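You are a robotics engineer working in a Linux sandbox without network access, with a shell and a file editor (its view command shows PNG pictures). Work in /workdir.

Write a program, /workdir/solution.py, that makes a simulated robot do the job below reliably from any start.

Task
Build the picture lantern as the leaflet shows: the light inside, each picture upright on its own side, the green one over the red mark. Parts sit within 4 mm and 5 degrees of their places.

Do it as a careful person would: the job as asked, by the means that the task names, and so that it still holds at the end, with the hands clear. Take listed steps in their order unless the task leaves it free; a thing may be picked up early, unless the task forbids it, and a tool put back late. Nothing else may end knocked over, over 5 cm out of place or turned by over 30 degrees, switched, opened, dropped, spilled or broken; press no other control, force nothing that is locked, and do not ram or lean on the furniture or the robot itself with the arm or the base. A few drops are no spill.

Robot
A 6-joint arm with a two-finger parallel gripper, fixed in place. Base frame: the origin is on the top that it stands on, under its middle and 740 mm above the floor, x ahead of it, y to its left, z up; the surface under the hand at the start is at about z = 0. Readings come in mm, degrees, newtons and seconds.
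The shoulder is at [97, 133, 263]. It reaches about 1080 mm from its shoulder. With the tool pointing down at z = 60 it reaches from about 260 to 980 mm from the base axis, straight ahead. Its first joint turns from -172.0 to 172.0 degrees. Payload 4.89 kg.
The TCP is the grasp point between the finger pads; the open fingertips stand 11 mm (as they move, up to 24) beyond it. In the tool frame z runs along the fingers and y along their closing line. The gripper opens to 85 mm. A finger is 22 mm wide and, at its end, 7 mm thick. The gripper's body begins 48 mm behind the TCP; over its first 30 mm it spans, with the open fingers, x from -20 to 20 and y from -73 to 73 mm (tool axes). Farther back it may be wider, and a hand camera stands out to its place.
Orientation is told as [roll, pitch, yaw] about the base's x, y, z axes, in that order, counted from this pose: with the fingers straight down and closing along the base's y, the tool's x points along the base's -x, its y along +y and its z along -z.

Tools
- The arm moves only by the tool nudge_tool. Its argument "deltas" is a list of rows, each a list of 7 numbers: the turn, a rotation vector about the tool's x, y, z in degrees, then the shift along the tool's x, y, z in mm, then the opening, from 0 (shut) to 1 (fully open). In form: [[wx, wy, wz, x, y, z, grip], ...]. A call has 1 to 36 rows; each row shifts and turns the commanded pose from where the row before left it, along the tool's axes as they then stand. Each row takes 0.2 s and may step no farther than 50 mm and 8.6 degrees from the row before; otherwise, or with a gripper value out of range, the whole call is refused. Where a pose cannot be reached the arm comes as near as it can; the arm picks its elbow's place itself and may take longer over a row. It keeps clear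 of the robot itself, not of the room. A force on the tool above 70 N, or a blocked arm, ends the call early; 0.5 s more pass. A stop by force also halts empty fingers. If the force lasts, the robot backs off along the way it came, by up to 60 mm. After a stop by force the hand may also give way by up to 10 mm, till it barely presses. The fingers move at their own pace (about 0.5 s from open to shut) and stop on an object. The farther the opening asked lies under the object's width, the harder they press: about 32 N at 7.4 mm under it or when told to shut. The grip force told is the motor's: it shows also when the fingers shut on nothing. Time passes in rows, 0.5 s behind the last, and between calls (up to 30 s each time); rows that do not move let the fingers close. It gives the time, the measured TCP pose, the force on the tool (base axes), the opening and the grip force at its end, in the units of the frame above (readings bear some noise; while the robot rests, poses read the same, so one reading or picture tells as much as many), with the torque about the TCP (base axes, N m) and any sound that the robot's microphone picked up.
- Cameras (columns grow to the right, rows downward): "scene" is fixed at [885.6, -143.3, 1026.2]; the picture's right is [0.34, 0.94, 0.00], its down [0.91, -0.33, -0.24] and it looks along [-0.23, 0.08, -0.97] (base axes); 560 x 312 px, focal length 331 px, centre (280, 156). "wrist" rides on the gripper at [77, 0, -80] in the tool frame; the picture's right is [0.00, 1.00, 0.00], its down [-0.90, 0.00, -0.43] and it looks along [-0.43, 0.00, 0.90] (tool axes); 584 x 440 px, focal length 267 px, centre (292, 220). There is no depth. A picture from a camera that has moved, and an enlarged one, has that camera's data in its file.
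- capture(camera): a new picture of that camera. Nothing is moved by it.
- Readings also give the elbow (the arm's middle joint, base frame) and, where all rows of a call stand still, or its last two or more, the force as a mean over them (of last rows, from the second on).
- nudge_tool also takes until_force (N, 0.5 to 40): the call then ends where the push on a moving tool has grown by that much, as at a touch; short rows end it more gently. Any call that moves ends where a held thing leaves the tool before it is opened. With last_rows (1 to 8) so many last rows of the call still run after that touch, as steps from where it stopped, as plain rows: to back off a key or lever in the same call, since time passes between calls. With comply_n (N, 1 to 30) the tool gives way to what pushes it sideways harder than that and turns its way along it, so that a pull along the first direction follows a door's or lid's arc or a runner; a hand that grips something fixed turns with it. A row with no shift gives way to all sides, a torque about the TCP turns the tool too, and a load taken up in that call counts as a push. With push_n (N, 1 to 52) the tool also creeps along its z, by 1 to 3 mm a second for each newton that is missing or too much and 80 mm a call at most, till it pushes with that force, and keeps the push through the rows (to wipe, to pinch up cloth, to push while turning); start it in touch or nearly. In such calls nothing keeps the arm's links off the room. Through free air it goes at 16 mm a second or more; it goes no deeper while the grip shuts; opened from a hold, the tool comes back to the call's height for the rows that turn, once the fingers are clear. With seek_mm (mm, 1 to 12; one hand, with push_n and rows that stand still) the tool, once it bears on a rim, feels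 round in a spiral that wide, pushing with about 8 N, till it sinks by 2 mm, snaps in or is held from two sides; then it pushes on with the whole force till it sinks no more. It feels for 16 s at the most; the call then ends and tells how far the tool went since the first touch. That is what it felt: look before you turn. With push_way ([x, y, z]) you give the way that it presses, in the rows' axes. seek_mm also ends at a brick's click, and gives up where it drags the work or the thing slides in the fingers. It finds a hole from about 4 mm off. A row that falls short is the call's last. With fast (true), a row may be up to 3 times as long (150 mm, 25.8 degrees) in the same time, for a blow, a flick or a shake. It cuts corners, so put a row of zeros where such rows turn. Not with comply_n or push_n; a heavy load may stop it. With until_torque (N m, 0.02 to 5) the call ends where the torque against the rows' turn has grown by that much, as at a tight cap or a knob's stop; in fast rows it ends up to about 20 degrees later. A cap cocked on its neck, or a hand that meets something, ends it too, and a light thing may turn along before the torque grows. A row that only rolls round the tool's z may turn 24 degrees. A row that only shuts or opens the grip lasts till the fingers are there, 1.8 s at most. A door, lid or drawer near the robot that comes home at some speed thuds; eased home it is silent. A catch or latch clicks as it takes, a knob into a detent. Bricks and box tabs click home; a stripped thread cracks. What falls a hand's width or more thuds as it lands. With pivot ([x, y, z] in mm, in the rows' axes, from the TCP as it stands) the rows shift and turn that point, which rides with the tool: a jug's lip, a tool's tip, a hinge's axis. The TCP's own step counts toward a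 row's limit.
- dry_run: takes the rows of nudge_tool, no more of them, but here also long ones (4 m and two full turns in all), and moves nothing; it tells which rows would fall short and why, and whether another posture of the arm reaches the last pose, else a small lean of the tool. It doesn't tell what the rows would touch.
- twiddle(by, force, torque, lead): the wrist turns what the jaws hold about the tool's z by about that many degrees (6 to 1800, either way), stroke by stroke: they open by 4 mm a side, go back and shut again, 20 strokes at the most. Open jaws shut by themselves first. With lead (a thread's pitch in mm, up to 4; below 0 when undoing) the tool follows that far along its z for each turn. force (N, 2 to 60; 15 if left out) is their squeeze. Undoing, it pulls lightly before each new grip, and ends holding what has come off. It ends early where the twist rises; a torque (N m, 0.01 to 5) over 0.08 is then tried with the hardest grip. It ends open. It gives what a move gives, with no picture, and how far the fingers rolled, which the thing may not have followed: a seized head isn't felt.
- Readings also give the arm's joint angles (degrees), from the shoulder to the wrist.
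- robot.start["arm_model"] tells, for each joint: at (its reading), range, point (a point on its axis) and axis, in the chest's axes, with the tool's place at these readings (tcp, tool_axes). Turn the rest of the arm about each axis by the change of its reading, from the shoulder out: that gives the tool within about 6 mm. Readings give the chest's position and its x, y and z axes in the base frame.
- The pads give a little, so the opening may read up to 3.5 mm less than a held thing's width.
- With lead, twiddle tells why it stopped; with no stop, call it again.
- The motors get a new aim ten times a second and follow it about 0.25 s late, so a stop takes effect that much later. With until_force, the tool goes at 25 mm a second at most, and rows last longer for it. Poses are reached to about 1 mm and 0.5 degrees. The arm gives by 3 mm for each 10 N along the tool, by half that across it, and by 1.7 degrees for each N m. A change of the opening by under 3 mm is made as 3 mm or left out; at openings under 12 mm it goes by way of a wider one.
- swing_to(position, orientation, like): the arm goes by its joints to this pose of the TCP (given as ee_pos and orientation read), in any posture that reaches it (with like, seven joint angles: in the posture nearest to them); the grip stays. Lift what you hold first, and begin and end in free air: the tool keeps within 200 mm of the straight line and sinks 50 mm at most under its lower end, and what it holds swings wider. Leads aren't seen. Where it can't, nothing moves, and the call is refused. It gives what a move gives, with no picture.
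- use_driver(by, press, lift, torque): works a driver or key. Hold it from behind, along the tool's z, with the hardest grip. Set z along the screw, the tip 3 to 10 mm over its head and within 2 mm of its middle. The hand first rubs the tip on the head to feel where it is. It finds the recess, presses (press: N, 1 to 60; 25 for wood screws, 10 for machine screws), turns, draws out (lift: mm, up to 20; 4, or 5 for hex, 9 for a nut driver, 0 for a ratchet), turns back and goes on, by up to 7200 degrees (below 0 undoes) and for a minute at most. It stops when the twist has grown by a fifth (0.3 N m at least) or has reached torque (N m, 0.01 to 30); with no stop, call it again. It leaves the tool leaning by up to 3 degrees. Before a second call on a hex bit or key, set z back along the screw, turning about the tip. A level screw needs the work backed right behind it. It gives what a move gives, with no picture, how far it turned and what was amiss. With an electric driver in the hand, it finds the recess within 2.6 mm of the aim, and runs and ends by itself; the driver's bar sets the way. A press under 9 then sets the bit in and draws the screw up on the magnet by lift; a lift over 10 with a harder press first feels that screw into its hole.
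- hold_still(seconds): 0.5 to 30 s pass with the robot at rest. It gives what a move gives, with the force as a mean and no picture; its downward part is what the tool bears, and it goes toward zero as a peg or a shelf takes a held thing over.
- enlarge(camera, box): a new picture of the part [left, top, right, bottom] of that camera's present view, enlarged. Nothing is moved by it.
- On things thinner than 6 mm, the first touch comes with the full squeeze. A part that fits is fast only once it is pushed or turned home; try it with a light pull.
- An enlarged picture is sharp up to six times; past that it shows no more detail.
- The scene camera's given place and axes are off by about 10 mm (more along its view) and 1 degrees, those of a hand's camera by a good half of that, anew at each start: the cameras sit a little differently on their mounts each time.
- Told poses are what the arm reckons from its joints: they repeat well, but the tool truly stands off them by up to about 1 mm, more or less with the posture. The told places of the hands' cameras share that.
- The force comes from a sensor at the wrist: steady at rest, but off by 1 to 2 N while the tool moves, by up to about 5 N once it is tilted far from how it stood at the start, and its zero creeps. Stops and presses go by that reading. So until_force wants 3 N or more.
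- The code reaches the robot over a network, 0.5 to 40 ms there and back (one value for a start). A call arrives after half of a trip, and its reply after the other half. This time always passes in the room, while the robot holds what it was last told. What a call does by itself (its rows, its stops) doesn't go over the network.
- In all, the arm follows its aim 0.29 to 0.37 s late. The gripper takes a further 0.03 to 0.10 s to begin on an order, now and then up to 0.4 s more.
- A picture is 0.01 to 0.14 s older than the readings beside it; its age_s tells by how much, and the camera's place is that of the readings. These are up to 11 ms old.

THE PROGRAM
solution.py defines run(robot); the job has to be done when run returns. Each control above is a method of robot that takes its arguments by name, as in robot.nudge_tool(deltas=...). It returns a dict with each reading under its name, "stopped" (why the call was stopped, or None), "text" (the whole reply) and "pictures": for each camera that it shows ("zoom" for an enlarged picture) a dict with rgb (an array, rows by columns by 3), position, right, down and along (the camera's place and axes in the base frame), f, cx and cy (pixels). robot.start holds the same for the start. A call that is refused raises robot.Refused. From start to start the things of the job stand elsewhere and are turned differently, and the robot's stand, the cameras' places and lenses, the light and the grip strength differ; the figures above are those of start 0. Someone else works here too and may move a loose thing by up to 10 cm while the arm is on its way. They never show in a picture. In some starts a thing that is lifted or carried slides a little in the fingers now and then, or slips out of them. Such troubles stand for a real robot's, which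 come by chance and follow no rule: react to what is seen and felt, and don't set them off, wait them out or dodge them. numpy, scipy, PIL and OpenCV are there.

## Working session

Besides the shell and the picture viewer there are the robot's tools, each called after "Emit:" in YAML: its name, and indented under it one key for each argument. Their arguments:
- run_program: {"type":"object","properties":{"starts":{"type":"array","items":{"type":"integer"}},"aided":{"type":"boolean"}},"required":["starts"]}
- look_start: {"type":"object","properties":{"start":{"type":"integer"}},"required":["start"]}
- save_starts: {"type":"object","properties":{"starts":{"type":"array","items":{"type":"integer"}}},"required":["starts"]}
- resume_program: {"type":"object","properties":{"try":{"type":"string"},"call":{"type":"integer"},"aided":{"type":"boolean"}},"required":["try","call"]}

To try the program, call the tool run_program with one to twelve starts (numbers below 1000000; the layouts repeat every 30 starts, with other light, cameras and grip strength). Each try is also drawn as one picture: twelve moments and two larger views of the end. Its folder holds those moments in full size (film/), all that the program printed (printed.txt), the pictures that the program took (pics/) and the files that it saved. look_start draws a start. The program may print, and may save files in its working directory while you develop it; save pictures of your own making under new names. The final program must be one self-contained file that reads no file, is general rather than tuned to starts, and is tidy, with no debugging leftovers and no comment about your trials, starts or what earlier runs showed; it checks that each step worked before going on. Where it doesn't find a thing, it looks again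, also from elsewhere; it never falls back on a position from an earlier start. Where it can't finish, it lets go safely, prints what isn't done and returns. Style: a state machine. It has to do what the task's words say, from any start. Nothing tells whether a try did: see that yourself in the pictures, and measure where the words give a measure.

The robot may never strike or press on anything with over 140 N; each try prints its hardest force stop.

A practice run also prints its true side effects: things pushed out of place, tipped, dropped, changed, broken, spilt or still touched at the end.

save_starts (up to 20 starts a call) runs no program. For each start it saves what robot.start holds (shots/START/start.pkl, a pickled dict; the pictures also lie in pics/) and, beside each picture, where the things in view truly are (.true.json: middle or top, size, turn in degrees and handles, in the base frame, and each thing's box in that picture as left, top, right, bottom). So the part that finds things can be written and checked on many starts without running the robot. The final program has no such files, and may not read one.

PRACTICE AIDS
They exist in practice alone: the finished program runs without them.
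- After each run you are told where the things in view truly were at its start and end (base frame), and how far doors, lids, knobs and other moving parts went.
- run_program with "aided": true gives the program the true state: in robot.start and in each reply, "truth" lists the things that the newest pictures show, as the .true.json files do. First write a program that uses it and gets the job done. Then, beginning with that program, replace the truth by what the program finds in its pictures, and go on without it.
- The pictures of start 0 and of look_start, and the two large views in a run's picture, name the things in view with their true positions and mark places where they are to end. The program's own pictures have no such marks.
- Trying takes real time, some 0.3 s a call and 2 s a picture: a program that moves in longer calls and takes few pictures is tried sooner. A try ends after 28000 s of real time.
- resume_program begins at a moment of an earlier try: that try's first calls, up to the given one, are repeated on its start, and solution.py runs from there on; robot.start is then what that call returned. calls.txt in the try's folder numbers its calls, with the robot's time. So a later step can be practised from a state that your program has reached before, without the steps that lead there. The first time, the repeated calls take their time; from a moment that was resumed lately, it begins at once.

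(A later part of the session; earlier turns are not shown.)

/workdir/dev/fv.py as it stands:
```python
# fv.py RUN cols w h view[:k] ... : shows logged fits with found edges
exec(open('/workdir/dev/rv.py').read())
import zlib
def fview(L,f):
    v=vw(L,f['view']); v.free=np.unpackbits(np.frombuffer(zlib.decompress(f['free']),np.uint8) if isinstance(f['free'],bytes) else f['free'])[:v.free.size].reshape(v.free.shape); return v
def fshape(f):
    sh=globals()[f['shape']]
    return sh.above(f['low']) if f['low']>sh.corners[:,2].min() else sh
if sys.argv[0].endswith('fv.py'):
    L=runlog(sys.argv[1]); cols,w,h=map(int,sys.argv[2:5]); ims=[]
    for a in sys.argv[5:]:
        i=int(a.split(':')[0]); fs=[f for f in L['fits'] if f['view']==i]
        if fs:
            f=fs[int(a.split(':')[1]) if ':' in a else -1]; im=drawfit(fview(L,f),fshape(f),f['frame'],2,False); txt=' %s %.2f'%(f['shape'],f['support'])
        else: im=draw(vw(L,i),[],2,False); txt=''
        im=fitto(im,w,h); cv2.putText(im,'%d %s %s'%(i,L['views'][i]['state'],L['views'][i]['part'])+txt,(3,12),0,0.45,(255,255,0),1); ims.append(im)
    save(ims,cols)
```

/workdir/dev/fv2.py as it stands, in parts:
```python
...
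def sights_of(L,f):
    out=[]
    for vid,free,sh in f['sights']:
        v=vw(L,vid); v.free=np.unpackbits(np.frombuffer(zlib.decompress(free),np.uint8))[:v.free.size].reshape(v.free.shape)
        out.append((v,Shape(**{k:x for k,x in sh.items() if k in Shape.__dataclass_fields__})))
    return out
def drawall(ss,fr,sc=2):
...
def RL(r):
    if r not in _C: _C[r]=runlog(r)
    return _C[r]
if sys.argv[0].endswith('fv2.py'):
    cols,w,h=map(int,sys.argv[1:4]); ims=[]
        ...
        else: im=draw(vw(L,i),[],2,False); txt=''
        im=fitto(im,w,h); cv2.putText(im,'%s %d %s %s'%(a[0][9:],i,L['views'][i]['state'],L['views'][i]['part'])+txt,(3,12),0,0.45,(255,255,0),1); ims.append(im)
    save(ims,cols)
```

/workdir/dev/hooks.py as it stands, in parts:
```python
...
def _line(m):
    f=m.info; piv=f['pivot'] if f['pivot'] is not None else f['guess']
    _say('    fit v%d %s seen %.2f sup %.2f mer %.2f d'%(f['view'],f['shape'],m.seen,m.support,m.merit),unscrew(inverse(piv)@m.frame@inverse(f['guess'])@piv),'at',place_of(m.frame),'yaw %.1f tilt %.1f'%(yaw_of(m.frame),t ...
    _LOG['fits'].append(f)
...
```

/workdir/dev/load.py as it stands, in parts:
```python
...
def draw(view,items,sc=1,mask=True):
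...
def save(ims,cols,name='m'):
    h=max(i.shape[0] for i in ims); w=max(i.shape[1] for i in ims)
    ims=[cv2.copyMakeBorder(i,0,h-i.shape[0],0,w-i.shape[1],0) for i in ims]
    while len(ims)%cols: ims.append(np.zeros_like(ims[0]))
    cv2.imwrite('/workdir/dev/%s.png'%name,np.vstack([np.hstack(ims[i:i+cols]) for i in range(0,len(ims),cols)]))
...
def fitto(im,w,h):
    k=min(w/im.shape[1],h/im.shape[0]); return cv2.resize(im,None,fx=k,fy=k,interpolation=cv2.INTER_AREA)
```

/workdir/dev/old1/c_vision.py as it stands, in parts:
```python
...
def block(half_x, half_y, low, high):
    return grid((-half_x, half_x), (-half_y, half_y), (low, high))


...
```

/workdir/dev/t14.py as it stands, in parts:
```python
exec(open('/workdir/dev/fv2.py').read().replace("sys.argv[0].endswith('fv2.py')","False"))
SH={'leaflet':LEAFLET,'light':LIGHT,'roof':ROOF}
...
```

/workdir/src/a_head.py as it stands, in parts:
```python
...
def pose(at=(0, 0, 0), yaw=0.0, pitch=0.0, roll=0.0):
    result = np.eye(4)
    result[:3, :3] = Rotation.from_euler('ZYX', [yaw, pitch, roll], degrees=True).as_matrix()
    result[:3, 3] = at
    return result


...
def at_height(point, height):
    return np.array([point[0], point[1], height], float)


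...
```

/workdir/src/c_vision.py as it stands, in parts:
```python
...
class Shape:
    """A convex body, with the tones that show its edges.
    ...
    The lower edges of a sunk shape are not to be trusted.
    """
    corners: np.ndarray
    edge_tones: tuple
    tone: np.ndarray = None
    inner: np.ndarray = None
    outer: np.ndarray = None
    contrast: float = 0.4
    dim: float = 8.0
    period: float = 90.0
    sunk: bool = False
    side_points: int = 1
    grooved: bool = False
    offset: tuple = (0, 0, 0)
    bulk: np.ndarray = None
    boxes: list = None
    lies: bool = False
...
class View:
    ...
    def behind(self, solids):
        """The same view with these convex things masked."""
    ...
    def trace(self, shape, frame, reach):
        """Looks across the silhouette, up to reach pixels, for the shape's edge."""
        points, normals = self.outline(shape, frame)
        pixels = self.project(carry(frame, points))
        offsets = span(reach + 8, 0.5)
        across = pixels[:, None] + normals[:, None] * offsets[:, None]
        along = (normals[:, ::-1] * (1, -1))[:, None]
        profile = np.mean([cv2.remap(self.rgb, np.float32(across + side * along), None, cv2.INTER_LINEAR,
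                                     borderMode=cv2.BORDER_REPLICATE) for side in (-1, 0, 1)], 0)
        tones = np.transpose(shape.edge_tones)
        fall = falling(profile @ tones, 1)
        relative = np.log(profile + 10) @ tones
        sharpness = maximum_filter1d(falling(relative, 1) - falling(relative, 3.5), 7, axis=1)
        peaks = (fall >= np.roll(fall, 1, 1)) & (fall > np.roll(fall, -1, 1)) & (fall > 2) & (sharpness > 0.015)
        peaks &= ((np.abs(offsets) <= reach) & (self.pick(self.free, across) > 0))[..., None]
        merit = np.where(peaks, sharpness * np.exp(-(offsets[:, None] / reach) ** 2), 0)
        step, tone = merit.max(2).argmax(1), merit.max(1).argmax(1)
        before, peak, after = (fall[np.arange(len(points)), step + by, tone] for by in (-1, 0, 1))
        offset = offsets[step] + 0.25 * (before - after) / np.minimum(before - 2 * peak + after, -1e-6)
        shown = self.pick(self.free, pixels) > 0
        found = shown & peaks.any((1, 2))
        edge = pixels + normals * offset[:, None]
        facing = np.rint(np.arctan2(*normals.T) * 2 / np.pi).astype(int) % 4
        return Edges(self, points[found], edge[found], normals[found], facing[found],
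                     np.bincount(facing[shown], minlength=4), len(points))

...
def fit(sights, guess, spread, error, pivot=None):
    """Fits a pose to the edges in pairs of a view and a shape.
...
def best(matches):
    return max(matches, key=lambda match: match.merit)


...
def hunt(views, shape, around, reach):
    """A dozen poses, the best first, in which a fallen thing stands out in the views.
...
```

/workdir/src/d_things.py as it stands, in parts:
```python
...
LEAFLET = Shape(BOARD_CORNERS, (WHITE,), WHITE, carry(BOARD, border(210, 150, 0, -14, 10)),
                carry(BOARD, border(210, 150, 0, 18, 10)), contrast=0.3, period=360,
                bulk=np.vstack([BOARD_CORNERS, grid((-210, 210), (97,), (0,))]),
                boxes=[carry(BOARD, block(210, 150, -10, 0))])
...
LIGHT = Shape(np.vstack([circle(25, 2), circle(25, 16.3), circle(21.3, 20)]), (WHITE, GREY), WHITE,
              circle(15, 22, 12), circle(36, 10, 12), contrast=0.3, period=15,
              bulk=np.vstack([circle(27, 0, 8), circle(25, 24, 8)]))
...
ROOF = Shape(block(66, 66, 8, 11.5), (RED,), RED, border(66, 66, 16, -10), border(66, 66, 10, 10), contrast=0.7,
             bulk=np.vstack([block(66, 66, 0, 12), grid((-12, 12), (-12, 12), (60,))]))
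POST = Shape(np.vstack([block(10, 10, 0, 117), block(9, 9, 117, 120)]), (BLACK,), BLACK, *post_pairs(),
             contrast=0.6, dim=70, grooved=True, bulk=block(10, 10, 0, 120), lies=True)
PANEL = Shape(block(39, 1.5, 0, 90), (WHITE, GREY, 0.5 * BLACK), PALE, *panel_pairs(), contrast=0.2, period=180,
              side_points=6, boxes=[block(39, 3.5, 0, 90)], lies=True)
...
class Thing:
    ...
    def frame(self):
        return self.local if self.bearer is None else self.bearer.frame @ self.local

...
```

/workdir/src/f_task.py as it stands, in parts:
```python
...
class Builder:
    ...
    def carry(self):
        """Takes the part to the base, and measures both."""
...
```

```bash
cd /workdir && cat > dev/t16.py <<'E'
exec(open('/workdir/dev/fv2.py').read().replace("sys.argv[0].endswith('fv2.py')","False"))
# t16.py cols w h run:call:k ... : k-th view after the SEARCH at that call
cols,w,h=map(int,sys.argv[1:4]); ims=[]
for a in sys.argv[4:]:
    r,part,k=a.split(':'); L=RL(r); i=next(i for i,v in enumerate(L['views']) if v['state']=='SEARCH' and v['part'].startswith(part))+int(k)
    fs=[f for f in L['fits'] if i in [s[0] for s in f['sights']]]
    if fs: f=fs[0]; im=drawall([s for s in sights_of(L,f) if np.array_equal(s[0].rgb,vw(L,i).rgb)],f['frame']); txt=' %.2f'%f['support']
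    else: im=draw(vw(L,i),[],2,False); txt=''
    im=fitto(im,w,h); cv2.putText(im,'%s %d %s'%(r[9:],i,part)+txt,(3,12),0,0.45,(255,255,0),1); ims.append(im)
save(ims,cols)
E
python3 dev/t16.py 3 520 390 018_start61:post:2 018_start61:post:5 018_start71:post:2 018_start71:post:5 018_start66:post:5 018_start62:blue:2 018_start63:blue:5 018_start65:blue:5 018_start70:green:2
```

```text
(no output)
```

View /workdir/dev/m.png

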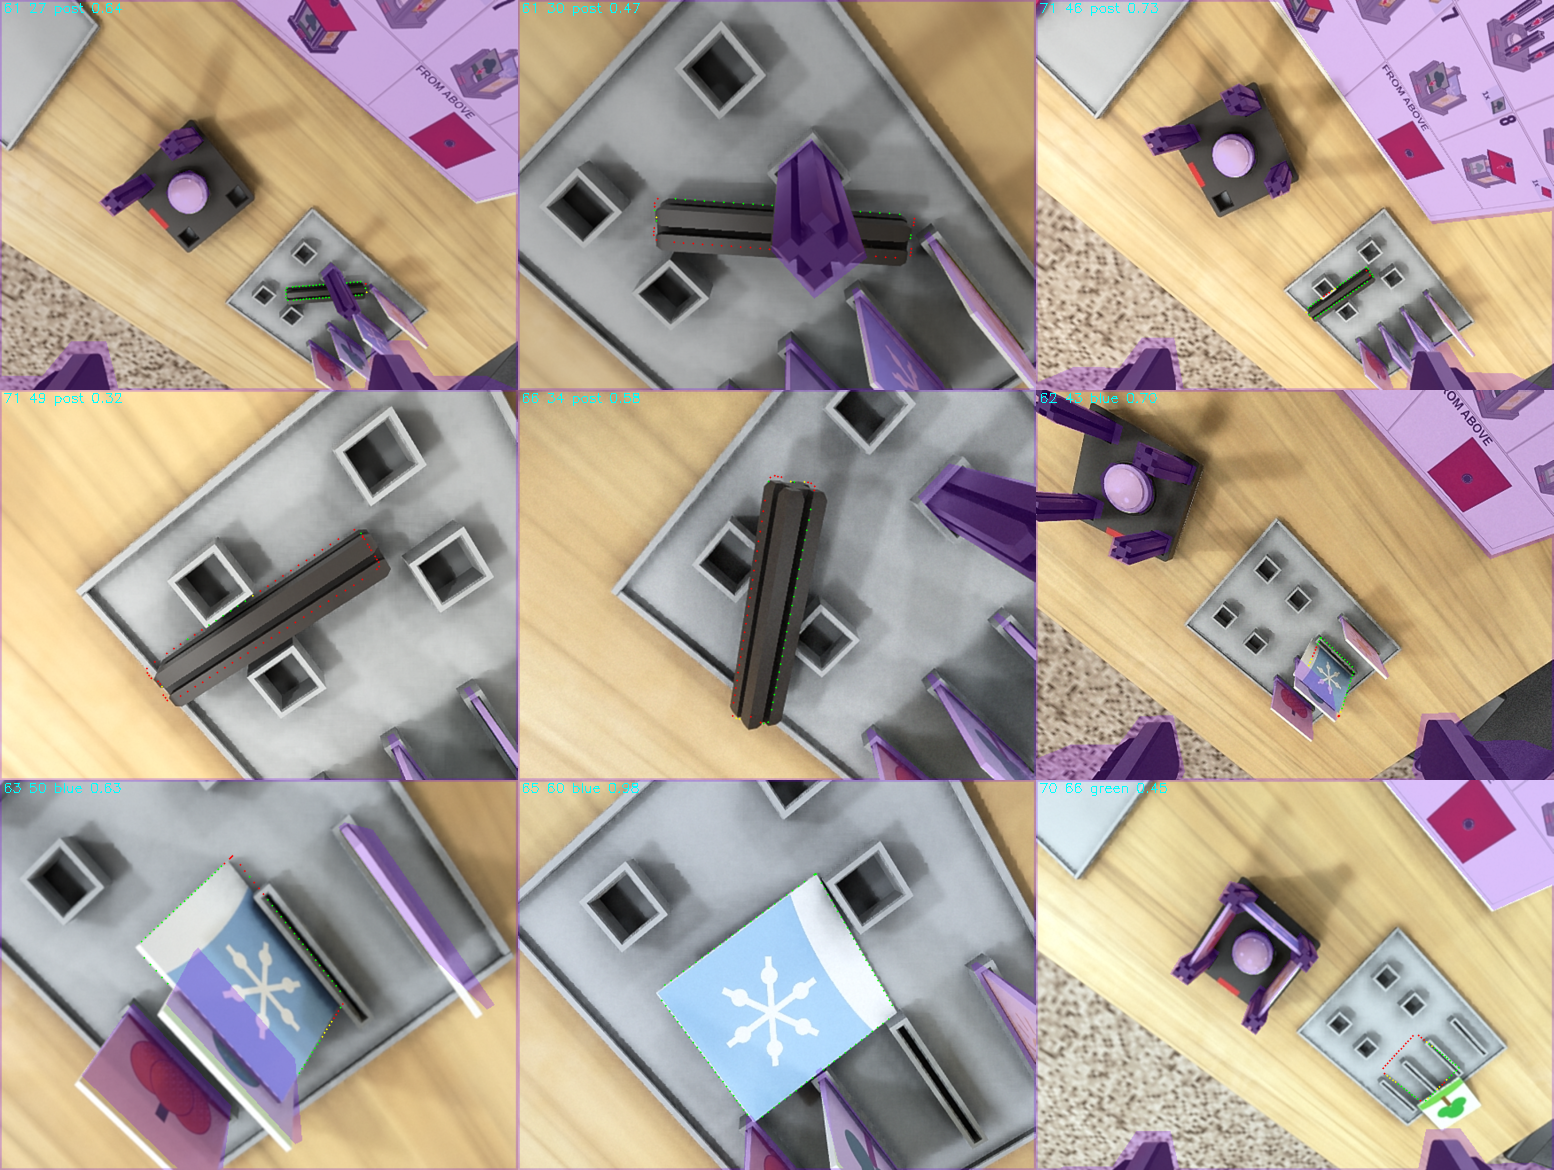

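```bash
cd /workdir && cat > dev/t17.py <<'E'
exec(open('/workdir/dev/fv2.py').read().replace("sys.argv[0].endswith('fv2.py')","False"))
ims=[]
for r in ('018_start61','018_start71','018_start66','018_start65'):
    L=RL(r); ids=[i for i,v in enumerate(L['views']) if v['state']=='SEARCH' and v['part'].startswith('post')]
    i0=ids[0]+(7 if r.endswith('65') else 0)
    for k in (4,5,6):
        im=L['views'][i0+k]['pic']['rgb'][60:380,90:500,::-1].astype(np.float32)
        ims.append(np.uint8(np.clip((im/255)**0.6*330,0,255)))
    print([t for t in L['views'][i0+4]['truth'] if 'post' in t['name'] and t['centre'][2]<40])
save([fitto(i,520,406) for i in ims],3)
E
python3 dev/t17.py
```

```text
[{'name': 'grooved post', 'centre': [762.0, 195.0, 14.0], 'size': [20.0, 20.0, 120.0], 'yaw': -100.0, 'tilt': 90, 'foot_top_z': [4.0, 24.0]}]
[{'name': 'grooved post', 'centre': [791.0, 227.0, 14.0], 'size': [20.0, 20.0, 120.0], 'yaw': 42.0, 'tilt': 90, 'foot_top_z': [4.0, 24.0]}]
[{'name': 'grooved post', 'centre': [769.0, 111.0, 27.0], 'size': [20.0, 20.0, 120.0], 'yaw': 69.0, 'tilt': 96, 'foot_top_z': [8.0, 47.0]}]
[{'name': 'grooved post', 'centre': [592.0, 187.0, 10.0], 'size': [20.0, 20.0, 120.0], 'yaw': 97.0, 'tilt': 90, 'foot_top_z': [0.0, 20.0]}]
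```

View /workdir/dev/m.png

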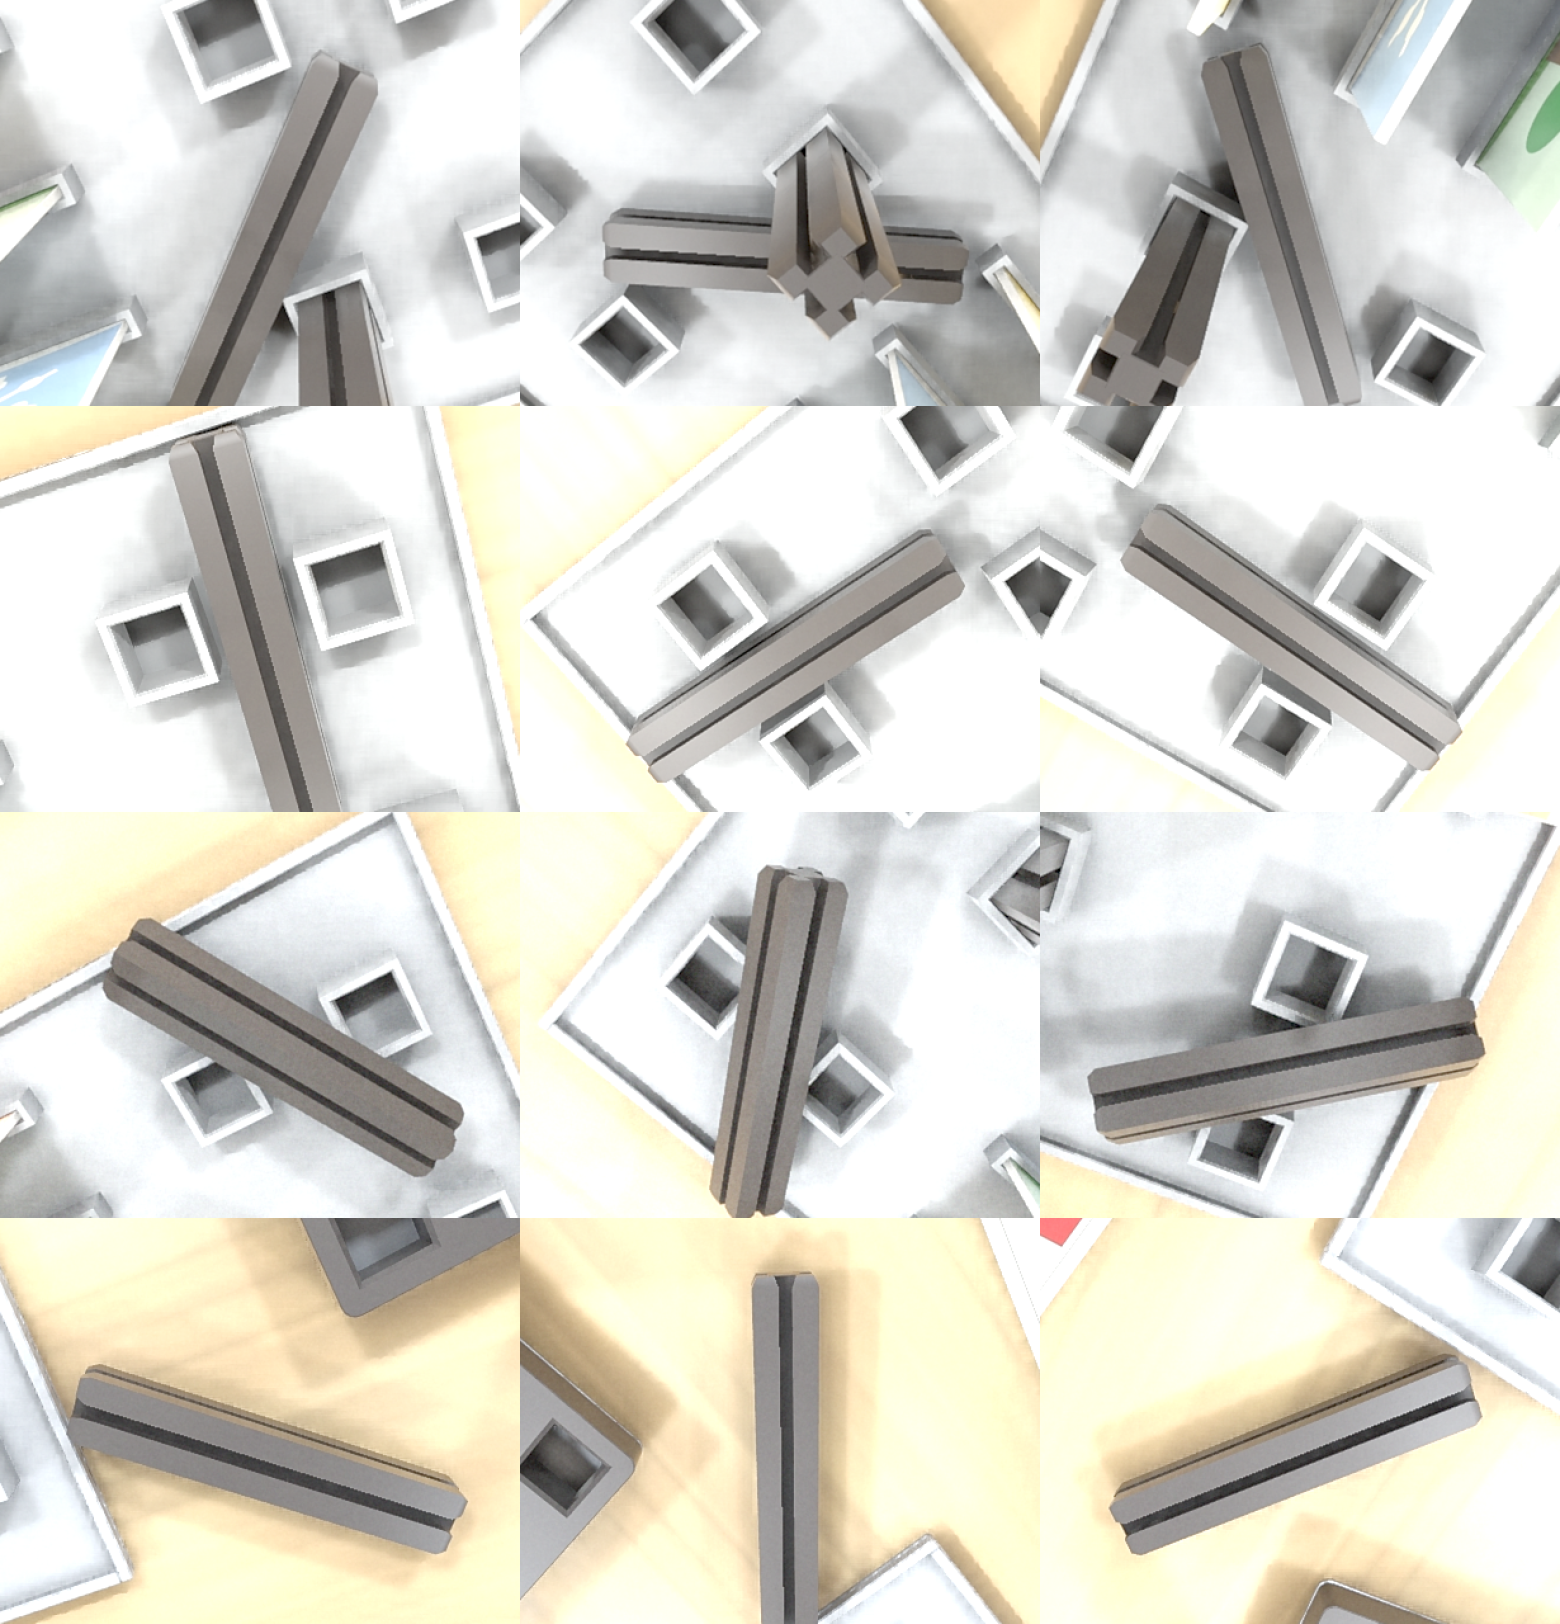

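```bash
cd /workdir && python3 - <<'E'
p='src/c_vision.py'; s=open(p).read()
s=s.replace("relative = np.log(profile + 10) @ tones","relative = np.log(profile + shape.dim) @ tones").replace("    dim: float = 8.0","    dim: float = 9.0")
open(p,'w').write(s)
p='src/d_things.py'; s=open(p).read()
s=s.replace("POST = Shape(np.vstack([block(10, 10, 0, 117), block(9, 9, 117, 120)]),","POST = Shape(np.vstack([block(10, 10, 3, 117), block(9, 9, 0, 120)]),")
open(p,'w').write(s)
E
cat > dev/t18.py <<'E'
exec(open('/workdir/dev/fv2.py').read().replace("sys.argv[0].endswith('fv2.py')","False"))
SH={'leaflet':LEAFLET,'light':LIGHT,'roof':ROOF}
def masked(L,i,name):
    e=L['views'][i]; v=vw(L,i)
    return v.behind(carry(f,(SH.get(n) or (POST if n.startswith('post') else PANEL)).bulk) for n,(f,b) in e['world'].items() if n not in(name,'base','tray'))
def case(r,part,k):
    L=RL(r); i0=next(i for i,v in enumerate(L['views']) if v['state']=='SEARCH' and v['part'].startswith(part))+k
    name=L['views'][i0]['part']; return L,i0,name,[masked(L,i,name) for i in range(i0,i0+3)]
if sys.argv[0].endswith('t18.py'):
  ims=[]
  for r,k,c in (('018_start61',4,(762,195,14)),('018_start71',4,(791,227,14)),('018_start66',4,(769,111,27)),('018_start65',11,(592,187,10)),('018_start65',4,(592,187,10))):
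    L,i0,name,vs=case(r,'post',k); sh=POST
    t=time.time(); fr=hunt(vs,sh,at_height(c,0)+(5,-4,0),30); mid=pose(sh.middle)
    ms=[fit([(v,sh) for v in vs],f@pose(yaw=15*j),(4,4,4,4,4,15),5,pivot=f@mid) for j,f in enumerate(fr)]
    m=best(ms); print(r,'hunt',carry(fr[0],sh.middle)-c,'fit',carry(m.frame,sh.middle)-c,'roll %.0f'%(np.degrees(np.arctan2(*m.frame[2,:2]))%90),'sup %.2f'%m.support,np.array([x.merit for x in ms]),'%.1fs'%(time.time()-t))
    for v in vs: ims.append(fitto(drawall([(v,sh)],m.frame,2),400,300))
  save(ims[:12],3)
E
python3 dev/t18.py
```

```text
018_start61 hunt [-3.57 -0.71  2.27] fit [ 0.42 -1.03  2.09] roll 1 sup 0.61 [0.42 0.46 0.38 0.28 0.26 0.46 0.31 0.18 0.38 0.26 0.38 0.19] 3.4s
018_start71 hunt [-3.97 -1.55 -3.05] fit [-1.33 -1.35  0.35] roll 90 sup 0.71 [0.32 0.58 0.57 0.33 0.57 0.24 0.32 0.58 0.32 0.33 0.32 0.31] 3.3s
018_start66 hunt [ 2.07 -1.53  2.84] fit [ 1.47  0.06 -0.92] roll 62 sup 0.73 [0.34 0.47 0.48 0.48 0.46 0.48 0.34 0.47 0.46 0.48 0.49 0.27] 3.2s
018_start65 hunt [-0.17  3.09  3.32] fit [-0.12 -1.2   0.07] roll 0 sup 0.94 [0.39 0.75 0.27 0.38 0.39 0.75 0.39 0.76 0.73 0.37 0.21 0.39] 3.2s
018_start65 hunt [-0.18  2.68  3.62] fit [-0.19 -1.23  0.57] roll 90 sup 0.94 [0.38 0.37 0.36 0.38 0.37 0.73 0.37 0.72 0.36 0.38 0.35 0.38] 3.2s
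```

View /workdir/dev/m.png

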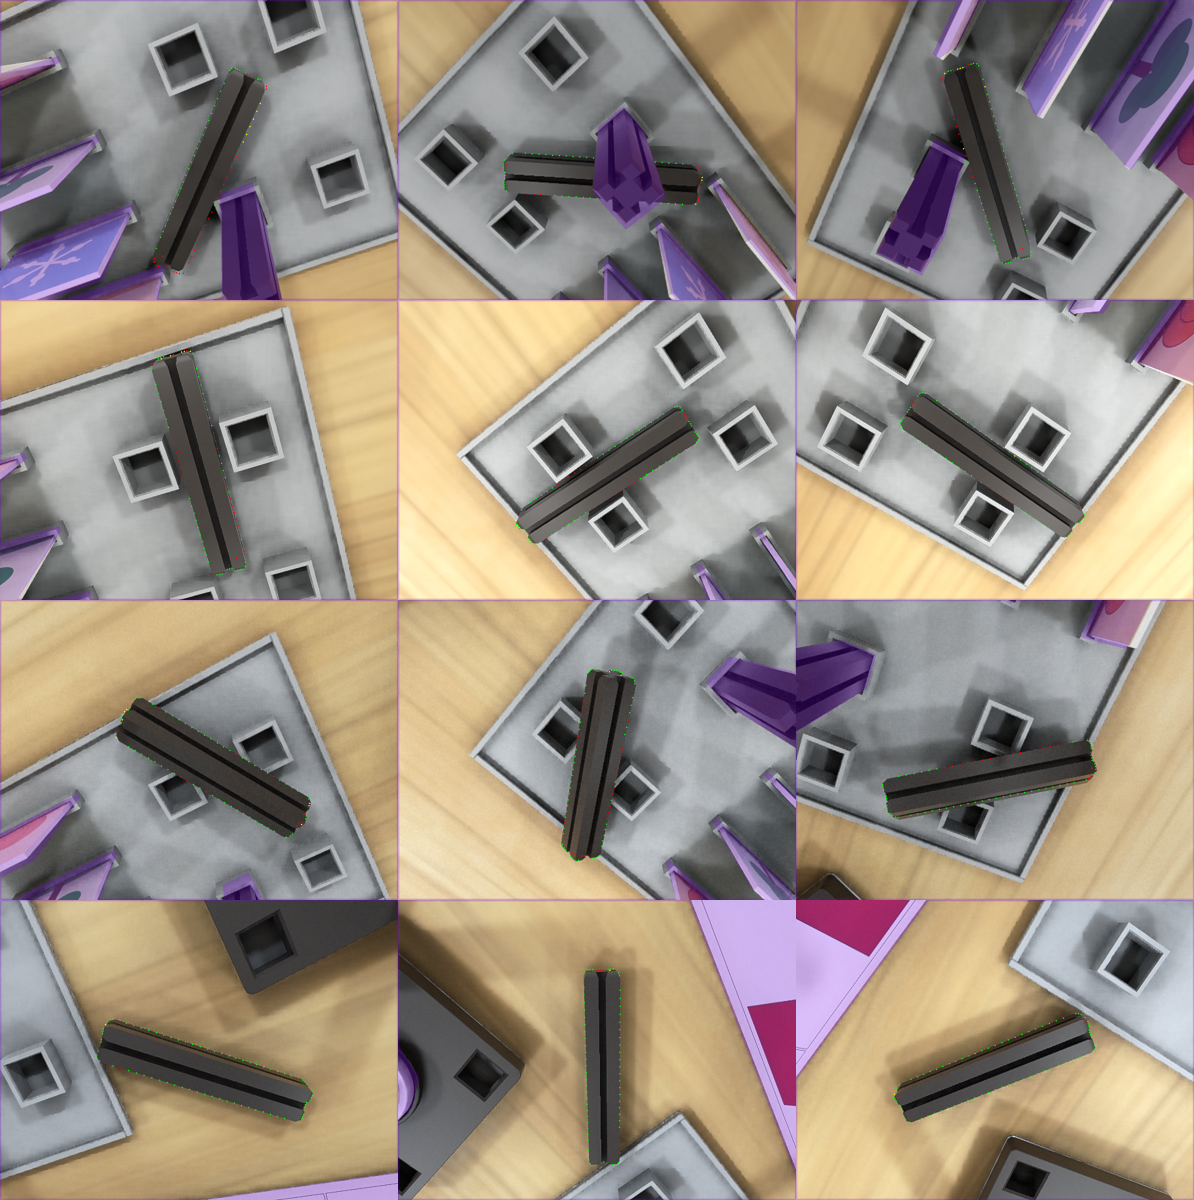

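```bash
cd /workdir && awk '/^SEARCH blue/{f=1} f' runs/018_start67/trace.txt | grep -v "merits\|rows" | sed -n 6,30p | cut -c1-250; echo ----70; awk '/found \[962/{f=1} f' runs/018_start70/trace.txt | head -8 | cut -c1-330; echo ---- 60;  awk '/^LAY_DOWN orange/{f=1} f' runs/018_start60/trace.txt | awk '/^CARRY/{f=1} f' | head -36 | cut -c1-200
```

```text
  found [852.2 351.8  20.2] axis [0.65, 0.76, -0.01] spots 22 truth [[852.0, 353.0, 20.0]]
APPROACH blue picture call 188
    fit v47 PANEL seen 0.93 sup 0.98 mer 0.95 d [-0.4 -0.2 -0.7  0.2 -0.1  0. ] at [822.6 317.4  19.8] yaw 139.5 tilt 90.3
    fit v48 PANEL seen 0.86 sup 0.96 mer 0.91 d [ 0.4  0.1 -0.   0.1 -0.   0. ] at [823.  317.5  19.7] yaw 139.5 tilt 90.2
  grip [ 0.  15.6 17.5] slant in part 105 slant 14 twist 37
GRASP blue picture call 193
CARRY blue picture call 199
  in hand [19.4  0.   8.3] tilt 104.9
LAY_DOWN blue picture call 199
APPROACH blue picture call 206
    fit v49 PANEL seen 0.81 sup 1.00 mer 0.93 d [ 3.7 -0.7 -0.6  0.  -0.3  2.1] at [587.3 -90.8   0.7] yaw 83.5 tilt 89.7
    fit v50 PANEL seen 1.00 sup 1.00 mer 0.95 d [-0.1  0.3  0.1 -0.1 -0.1 -0.1] at [587.2 -90.5   0.8] yaw 83.5 tilt 89.6
  grip [ 0.  15.9 80.9] slant in part 30 slant 60 twist 5
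GRASP blue picture call 211
CARRY blue picture call 217
  in hand [28.4  0.  80. ] tilt 30.1
LAY_DOWN blue picture call 217
APPROACH blue picture call 224
    fit v51 PANEL seen 1.00 sup 1.00 mer 0.94 d [-2.1 -1.  -0.5 -0.1 -0.3 -0.1] at [ 582.4 -117.3    0.7] yaw 78.7 tilt 89.6
    fit v52 PANEL seen 1.00 sup 1.00 mer 0.97 d [ 0.3  0.2  0.1 -0.  -0.1 -0. ] at [ 582.7 -117.1    0.7] yaw 78.6 tilt 89.6
  grip [ 0.  15.9 80.9] slant in part 30 slant 60 twist 5
GRASP blue picture call 229
CARRY blue picture call 235
  in hand [28.   0.  80.5] tilt 29.7
LAY_DOWN blue picture call 235
----70
  found [962.4 355.1  12. ] axis [0.75, 0.63, -0.22] spots 31 truth [[964.0, 354.0, 11.0]]
APPROACH green picture call 341
  dry: would fall short: row 2, 3, 4 (row 2: joint 3 at its end (1 is at the shoulder); short by 26.0 mm and 33.0 degrees; no clear posture reaches the last pose from here; it does with the tool turned by [1
  dry: would fall short: row 2, 3 (row 2: joint 3 at its end (1 is at the shoulder); short by 19.0 mm and 26.0 degrees; another posture of the arm reaches the last pose)
  #345 22 rows  [895.5 344.3 206.2] [  0.4  -4.4 -78.6] F [-0.2  0.7  0.2] op 85.2 t 566  out of reach, approached as far as the arm can: row 4 (row 4: joint 3 at its end (1 is at the shoulder); short by 7.0 mm and 7.0 degrees)
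  !! Trouble('a move ended early (out of reach)')
RECOVER green picture call 345
CHOOSE green picture call 345
---- 60
CARRY orange picture call 290
  #292 17 rows  [675.2  15.  231.4] [-0.2 -0.1 39. ] F [ 0.  -0.3 -0.2] op 77.9 t 493  
    fit v69 BASE seen 0.31 sup 0.76 mer 0.75 d [0.  0.1 0.  0.  0.  0. ] at [601.  -44.2   0. ] yaw 39.2 tilt 0.0
    fit v70 PANEL seen 0.91 sup 0.80 mer 0.71 d [ 0.2 -0.5  1.7  0.1  0.3  0. ] at [639.1 -15.3 161.4] yaw 129.0 tilt 45.3
      merits 0.71 0.65 0.53 0.36 0.23 0.24 0.27
  in hand [47.2 -0.6 70. ] tilt 45.4
SEAT orange picture call 294
  #295 10 rows  [553.2 -82.8 231.8] [ -0.3 -45.2  39.6] F [-0.1 -0.4 -0.1] op 77.9 t 496  
  #296 1 rows 6 [552.4 -81.7 224.7] [ -0.3 -45.1  39.6] F [ 0.3 -0.8  1. ] op 77.9 t 497  
  #297 3 rows 6 [553.  -82.2 214.8] [ -0.2 -45.1  39.5] F [-0.2 -0.7  0.9] op 77.9 t 498  
  #298 5 rows 6 [553.2 -82.2 210.3] [  0.  -45.5  39.4] F [ 0.1 -0.7  1.5] op 77.9 t 499 stopped in row 5: the force on the tool changed by as much as was asked; the commanded pose now lies on the row
  !! Trouble('it stopped 64 mm over its seat')
RECOVER orange picture call 298
  #299 4 rows  [552.8 -82.8 233. ] [ -0.1 -45.4  39.4] F [-0.1 -1.1  0.5] op 77.9 t 501  
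CARRY orange picture call 299
  #301 9 rows  [673.7  17.2 233.6] [ 0.  -0.2 39.1] F [-0.4 -0.6 -0.5] op 77.9 t 503  
    fit v71 BASE seen 0.31 sup 0.76 mer 0.76 d [-0.4  0.   0.   0.   0.  -0. ] at [600.7 -44.4   0. ] yaw 39.1 tilt 0.0
    fit v72 PANEL seen 0.88 sup 0.88 mer 0.80 d [ 2.4 -0.8  3.2  0.4 -4.7  0.1] at [641.1 -10.8 158.1] yaw 128.9 tilt 40.2
      merits 0.80 0.44 0.50 0.48 0.31 0.10 0.09
  in hand [43.2 -1.2 75.3] tilt 40.4
SEAT orange picture call 303
  #304 10 rows  [552.9 -81.9 233.9] [  0.4 -40.2  39. ] F [ 0.3 -0.4  0.6] op 77.9 t 506  
  #305 1 rows 6 [552.7 -82.  227.3] [  0.3 -40.2  39. ] F [-0.4 -0.6  0.2] op 77.9 t 507  
  #306 3 rows 6 [553.6 -82.2 216.9] [  0.4 -40.2  39. ] F [-0.3 -0.9  0.6] op 77.9 t 508  
  #307 5 rows 6 [553.4 -82.3 207.6] [  0.4 -40.2  39. ] F [-0.1 -0.4  0.7] op 77.9 t 510  
  #308 21 rows 9 [552.8 -82.  147.1] [  0.4 -40.2  39. ] F [ 0.3 -0.8  0.9] op 77.9 t 515  
  #309 1 rows  [552.8 -82.1 147.1] [  0.4 -40.2  39.5] F [ 0.1 -0.9  0.5] op 85.1 t 516  
  #310 5 rows  [552.7 -81.9 181.5] [  0.4 -40.2  39.5] F [ 0.  -0.6  1. ] op 85.1 t 517  
CHECK orange picture call 310
  #311 8 rows  [552.6 -81.8 182. ] [-0.3 -0.1 39.3] F [-0.3 -0.4  0.1] op 85.1 t 520  
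    fit v73 PANEL seen 1.00 sup 0.62 mer 0.60 d [-0.8 -0.9 -1.2  0.1  0.2 -0. ] at [567.  -72.8  24.8] yaw 129.1 tilt 0.2
CHOOSE orange picture call 312
APPROACH yellow picture call 312
  #314 13 rows  [777.5 284.7 175.8] [-0.2  0.  45.4] F [-0.3 -0.6  0. ] op 16.0 t 523  
    fit v74 TRAY seen 0.62 sup 0.97 mer 0.94 d [ 0.8 -1.1  0.   0.   0.   0. ] at [782.2 189.    0. ] yaw 45.5 tilt 0.0
    fit v74 PANEL seen 1.00 sup 0.91 mer 0.86 d [ 0.2  0.4  0.  -0.2  0.   0.1] at [779.1 284.8   4. ] yaw 45.6 tilt 3.2
```

```bash
cd /workdir && awk '/^LAY_DOWN green/{f=1} f' runs/018_start64/trace.txt | awk '/^CARRY/{f=1} f' | grep "fit\|CARRY\|!!" | head -12 | cut -c1-160;  awk '/^LAY_DOWN green/{f=1} f' runs/018_start69/trace.txt | awk '/^CARRY/{f=1} f' | grep "fit" | head -3 | cut -c1-160; grep -n "^SEAT post 3" -A9 runs/018_start65/trace.txt | head -22 | cut -c1-150;  grep "^SEAT post 3" -B8 runs/018_start65/trace.txt | grep "fit\|in hand" | cut -c1-150
```

```text
CARRY green picture call 340
    fit v80 BASE seen 0.17 sup 0.58 mer 0.57 d [ 0.  0.  0.  0.  0. -0.] at [680.3  61.7   0. ] yaw 80.8 tilt 0.0
    fit v81 BASE seen 0.35 sup 0.45 mer 0.31 d [-3.1  1.7  0.   0.   0.  -0.3] at [679.8  81.2   0. ] yaw 71.2 tilt 0.0
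    fit v81 BASE seen 0.36 sup 0.59 mer 0.41 d [ 3.8 -2.1  0.   0.   0.  -3.4] at [676.7  43.3   0. ] yaw 82.8 tilt 0.0
    fit v81 BASE seen 0.41 sup 0.27 mer 0.19 d [ 0.1 -3.2  0.   0.   0.  -0.8] at [659.5  79.9   0. ] yaw 92.0 tilt 0.0
  !! Trouble('the base is not in sight')
CARRY green picture call 344
    fit v82 BASE seen 0.17 sup 0.58 mer 0.57 d [-0. -0.  0.  0.  0. -0.] at [680.4  61.6   0. ] yaw 80.8 tilt 0.0
    fit v83 BASE seen 0.35 sup 0.39 mer 0.29 d [-3.3  1.7  0.   0.   0.  -0.6] at [679.7  81.1   0. ] yaw 70.9 tilt 0.0
    fit v83 BASE seen 0.36 sup 0.59 mer 0.40 d [ 3.8 -2.1  0.   0.   0.  -3.2] at [676.7  43.3   0. ] yaw 82.9 tilt 0.0
    fit v83 BASE seen 0.41 sup 0.21 mer 0.16 d [ 0.3 -3.3  0.   0.   0.  -0.2] at [659.7  80.1   0. ] yaw 92.6 tilt 0.0
  !! Trouble('the base is not in sight')
    fit v86 BASE seen 0.16 sup 0.56 mer 0.55 d [ 0.   0.1  0.   0.   0.  -0. ] at [620.1 -22.6   0. ] yaw 58.5 tilt 0.0
    fit v87 BASE seen 0.34 sup 0.68 mer 0.60 d [ 0.3  4.   0.   0.   0.  -1.6] at [622.8  -2.4   0. ] yaw 59.0 tilt 0.0
    fit v88 BASE seen 0.16 sup 0.44 mer 0.44 d [-0.  -0.5  0.   0.   0.  -0.3] at [623.2  -2.6   0. ] yaw 58.7 tilt 0.0
255:SEAT post 3 call 187
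256-  #188 2 rows  [595.1 111.8 257.5] [-0.3 -0.2 52.5] F [-0.8 -0.3 -0.4] op 20.0 t 320  
257-  #189 11 rows 6 [593.6 111.  146.6] [-0.3 -0.1 52.5] F [-1.2 -0.5  0.5] op 20.0 t 324  
258-  #190 3 rows 6 [594.  112.1 137.9] [-0.3 -0.2 52.5] F [-1.1 -0.2  0.5] op 20.0 t 326  
259-  #191 5 rows 6 [593.5 111.2 131.7] [-0.3 -0.1 52.5] F [-1.4 -0.6  1.1] op 20.0 t 328 stopped in row 5: the force on the tool changed by as much a
260-  !! Trouble('it stopped 20 mm over its seat')
261-RECOVER post 3 call 191
262-  #192 14 rows  [593.5 111.2 256.6] [-0.3 -0.2 52.5] F [-1.2  0.1 -0.5] op 20.0 t 331  
263-CARRY post 3 call 192
264-  #194 2 rows  [591.9 108.6 256. ] [ 0.2 -0.1 52.5] F [-1.  -0.3 -0.6] op 20.0 t 332  
--
269:SEAT post 3 call 196
270-  #197 2 rows  [593.9 112.3 255.9] [-0.4  0.3 52.5] F [-1.1 -0.3  0. ] op 20.0 t 333  
271-  #198 11 rows 6 [594.9 112.4 148.2] [-0.4  0.3 52.5] F [-0.7 -0.5  0.2] op 20.0 t 338  
272-  #199 3 rows 6 [594.2 112.8 138. ] [-0.4  0.3 52.5] F [-1.1 -0.4 -0.3] op 20.0 t 339  
273-  #200 6 rows 6 [594.6 113.1 129.1] [-0.4 -0.1 52.5] F [0.1 2.  2.2] op 20.0 t 341  
274-  #201 8 rows 9 [595.4 113.1 111.7] [ 0.  -0.2 52.6] F [-0.5  0.3  0.8] op 20.0 t 344 stopped in row 8: the force on the tool changed by as much a
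275-  #202 1 rows  [594.1 112.8 111.5] [-0.2  0.4 52.6] F [-1.3 -0.3  0.5] op 40.0 t 345  
276-  #203 5 rows  [594.5 112.6 146.4] [-0.2  0.3 52.6] F [-1.3 -0.3 -0.3] op 40.0 t 346  
277-  #204 2 rows  [594.  112.5 174. ] [-0.2  0.3 52.6] F [-1.2  0.2  0.7] op 40.0 t 347  
278-CHECK post 3 call 204
    fit v45 BASE seen 0.82 sup 0.90 mer 0.87 d [-0.2 -0.1  0.   0.   0.  -0. ] at [603.3  50.4   0. ] yaw 52.8 tilt 0.0
    fit v46 POST seen 0.58 sup 0.91 mer 0.73 d [-1.3  0.7 -0.  -0.2 -0.1 -0.2] at [591.7 110.6 150.6] yaw 53.2 tilt 0.4
  in hand [ -1.4   1.  106. ] tilt 0.2
    fit v47 BASE seen 0.82 sup 0.90 mer 0.86 d [ 0.2  0.   0.   0.   0.  -0. ] at [603.4  50.6   0. ] yaw 52.8 tilt 0.0
    fit v48 POST seen 0.58 sup 0.87 mer 0.72 d [-1.3  0.7 -0.2 -0.2 -0.1 -0.2] at [591.8 110.7 150.1] yaw 52.7 tilt 0.4
  in hand [ -1.4   1.  105.9] tilt 0.2
```

```bash
cd /workdir && python3 dev/fv2.py 3 520 390 018_start64:80 018_start64:81:1 018_start69:86 018_start60:69 018_start60:70 018_start60:73
```

```text
(no output)
```

View /workdir/dev/m.png

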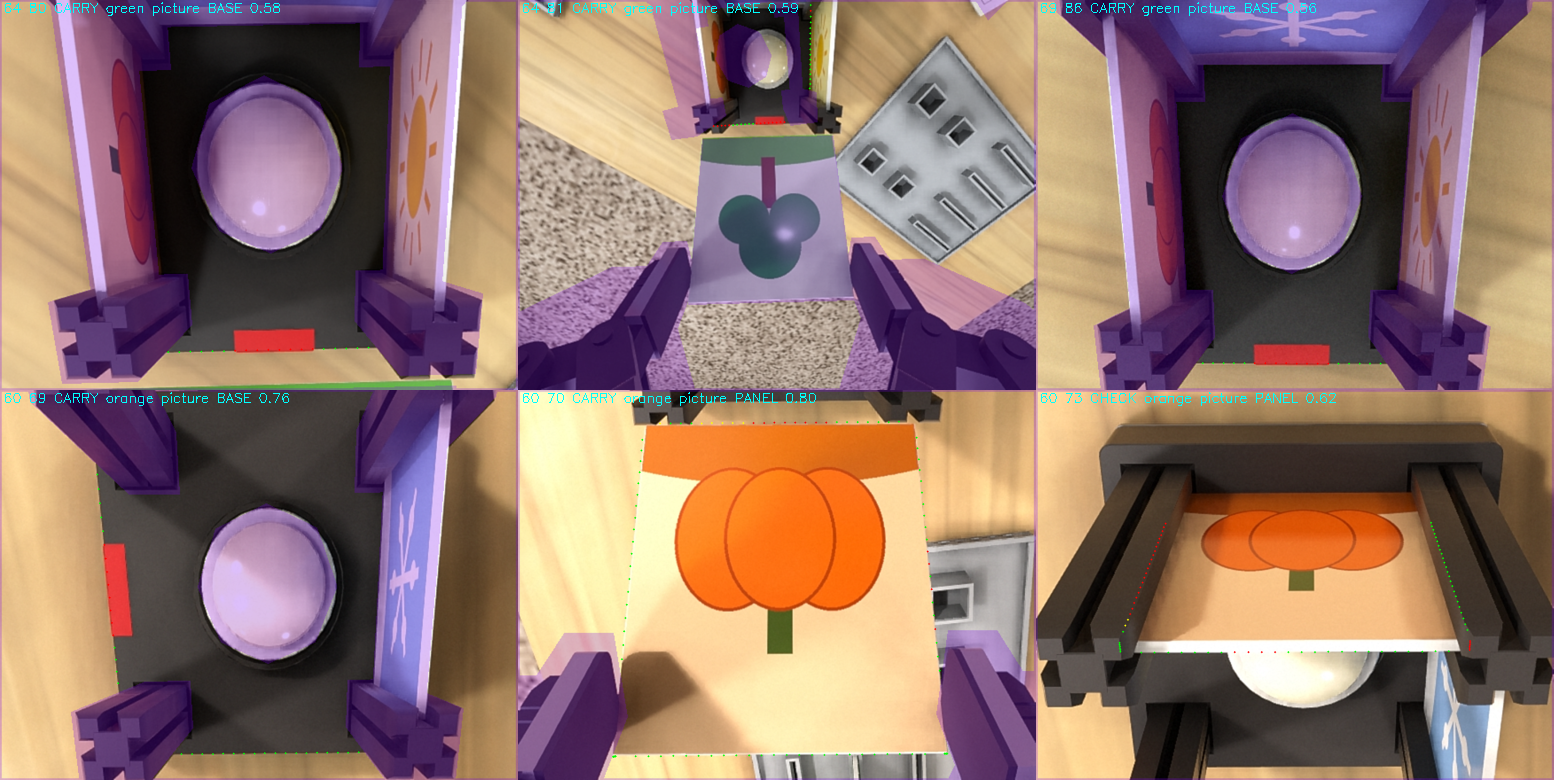

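```bash
cd /workdir && cat > dev/stats.py <<'E'
import sys,glob,re,collections,numpy as np
D=collections.defaultdict(list)
for pre in sys.argv[1:]:
  for d in sorted(glob.glob('/workdir/runs/%s*'%pre)):
    for l in open(d+'/trace.txt'):
        m=re.match(r'([A-Z_]+) (\w*).* call (\d+)',l)
        if m: st,part=m.group(1),m.group(2); part='pic' if part in('blue','orange','yellow','green') else part
        m=re.match(r' +fit v(\d+) (\S+) seen (\S+) sup (\S+)',l)
        if m and st in('APPROACH','CARRY','CHECK'): D[st,part,m.group(2)].append((float(m.group(4)),float(m.group(3)),d[-11:].replace('_start',':')+':'+m.group(1)))
for k,v in sorted(D.items()):
    v.sort(); print(*k,len(v),'sup',np.percentile([x[0] for x in v],[5,50]).round(2),'seen min %.2f'%min(x[1] for x in v),[(x[0],x[2]) for x in v[:3]])
E
python3 dev/stats.py 018
```

```text
APPROACH light LIGHT 24 sup [0.89 0.97] seen min 1.00 [(0.79, '018:63:15'), (0.89, '018:65:12'), (0.9, '018:68:13')]
APPROACH pic PANEL 112 sup [0.89 1.  ] seen min 0.81 [(0.36, '018:60:98'), (0.54, '018:64:47'), (0.82, '018:60:83')]
APPROACH pic TRAY 24 sup [0.97 1.  ] seen min 0.42 [(0.96, '018:67:39'), (0.97, '018:69:45'), (0.97, '018:60:74')]
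APPROACH post POST 59 sup [0.73 0.89] seen min 0.74 [(0.55, '018:65:36'), (0.6, '018:65:35'), (0.71, '018:64:23')]
APPROACH post TRAY 46 sup [0.85 1.  ] seen min 0.41 [(0.82, '018:61:16'), (0.83, '018:65:20'), (0.85, '018:65:16')]
CARRY light BASE 12 sup [0.91 0.92] seen min 0.92 [(0.91, '018:65:13'), (0.91, '018:60:18'), (0.92, '018:66:17')]
CARRY light LIGHT 12 sup [0.84 0.87] seen min 0.73 [(0.83, '018:60:19'), (0.84, '018:64:13'), (0.85, '018:65:14')]
CARRY pic BASE 168 sup [0.11 0.44] seen min 0.08 [(0.0, '018:64:101'), (0.04, '018:64:87'), (0.04, '018:64:99')]
CARRY pic PANEL 17 sup [0.74 0.89] seen min 0.82 [(0.72, '018:68:59'), (0.75, '018:60:85'), (0.8, '018:60:70')]
CARRY post BASE 45 sup [0.9  0.91] seen min 0.64 [(0.88, '018:65:41'), (0.9, '018:65:37'), (0.9, '018:65:45')]
CARRY post POST 45 sup [0.87 0.91] seen min 0.40 [(0.82, '018:69:35'), (0.87, '018:65:48'), (0.87, '018:63:38')]
CHECK light LIGHT 12 sup [0.88 0.94] seen min 1.00 [(0.83, '018:62:15'), (0.93, '018:60:20'), (0.94, '018:63:19')]
CHECK pic PANEL 15 sup [0.66 0.86] seen min 1.00 [(0.62, '018:60:73'), (0.67, '018:69:61'), (0.69, '018:60:86')]
CHECK post POST 43 sup [0.69 0.82] seen min 1.00 [(0.64, '018:71:34'), (0.67, '018:67:34'), (0.69, '018:66:23')]
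```

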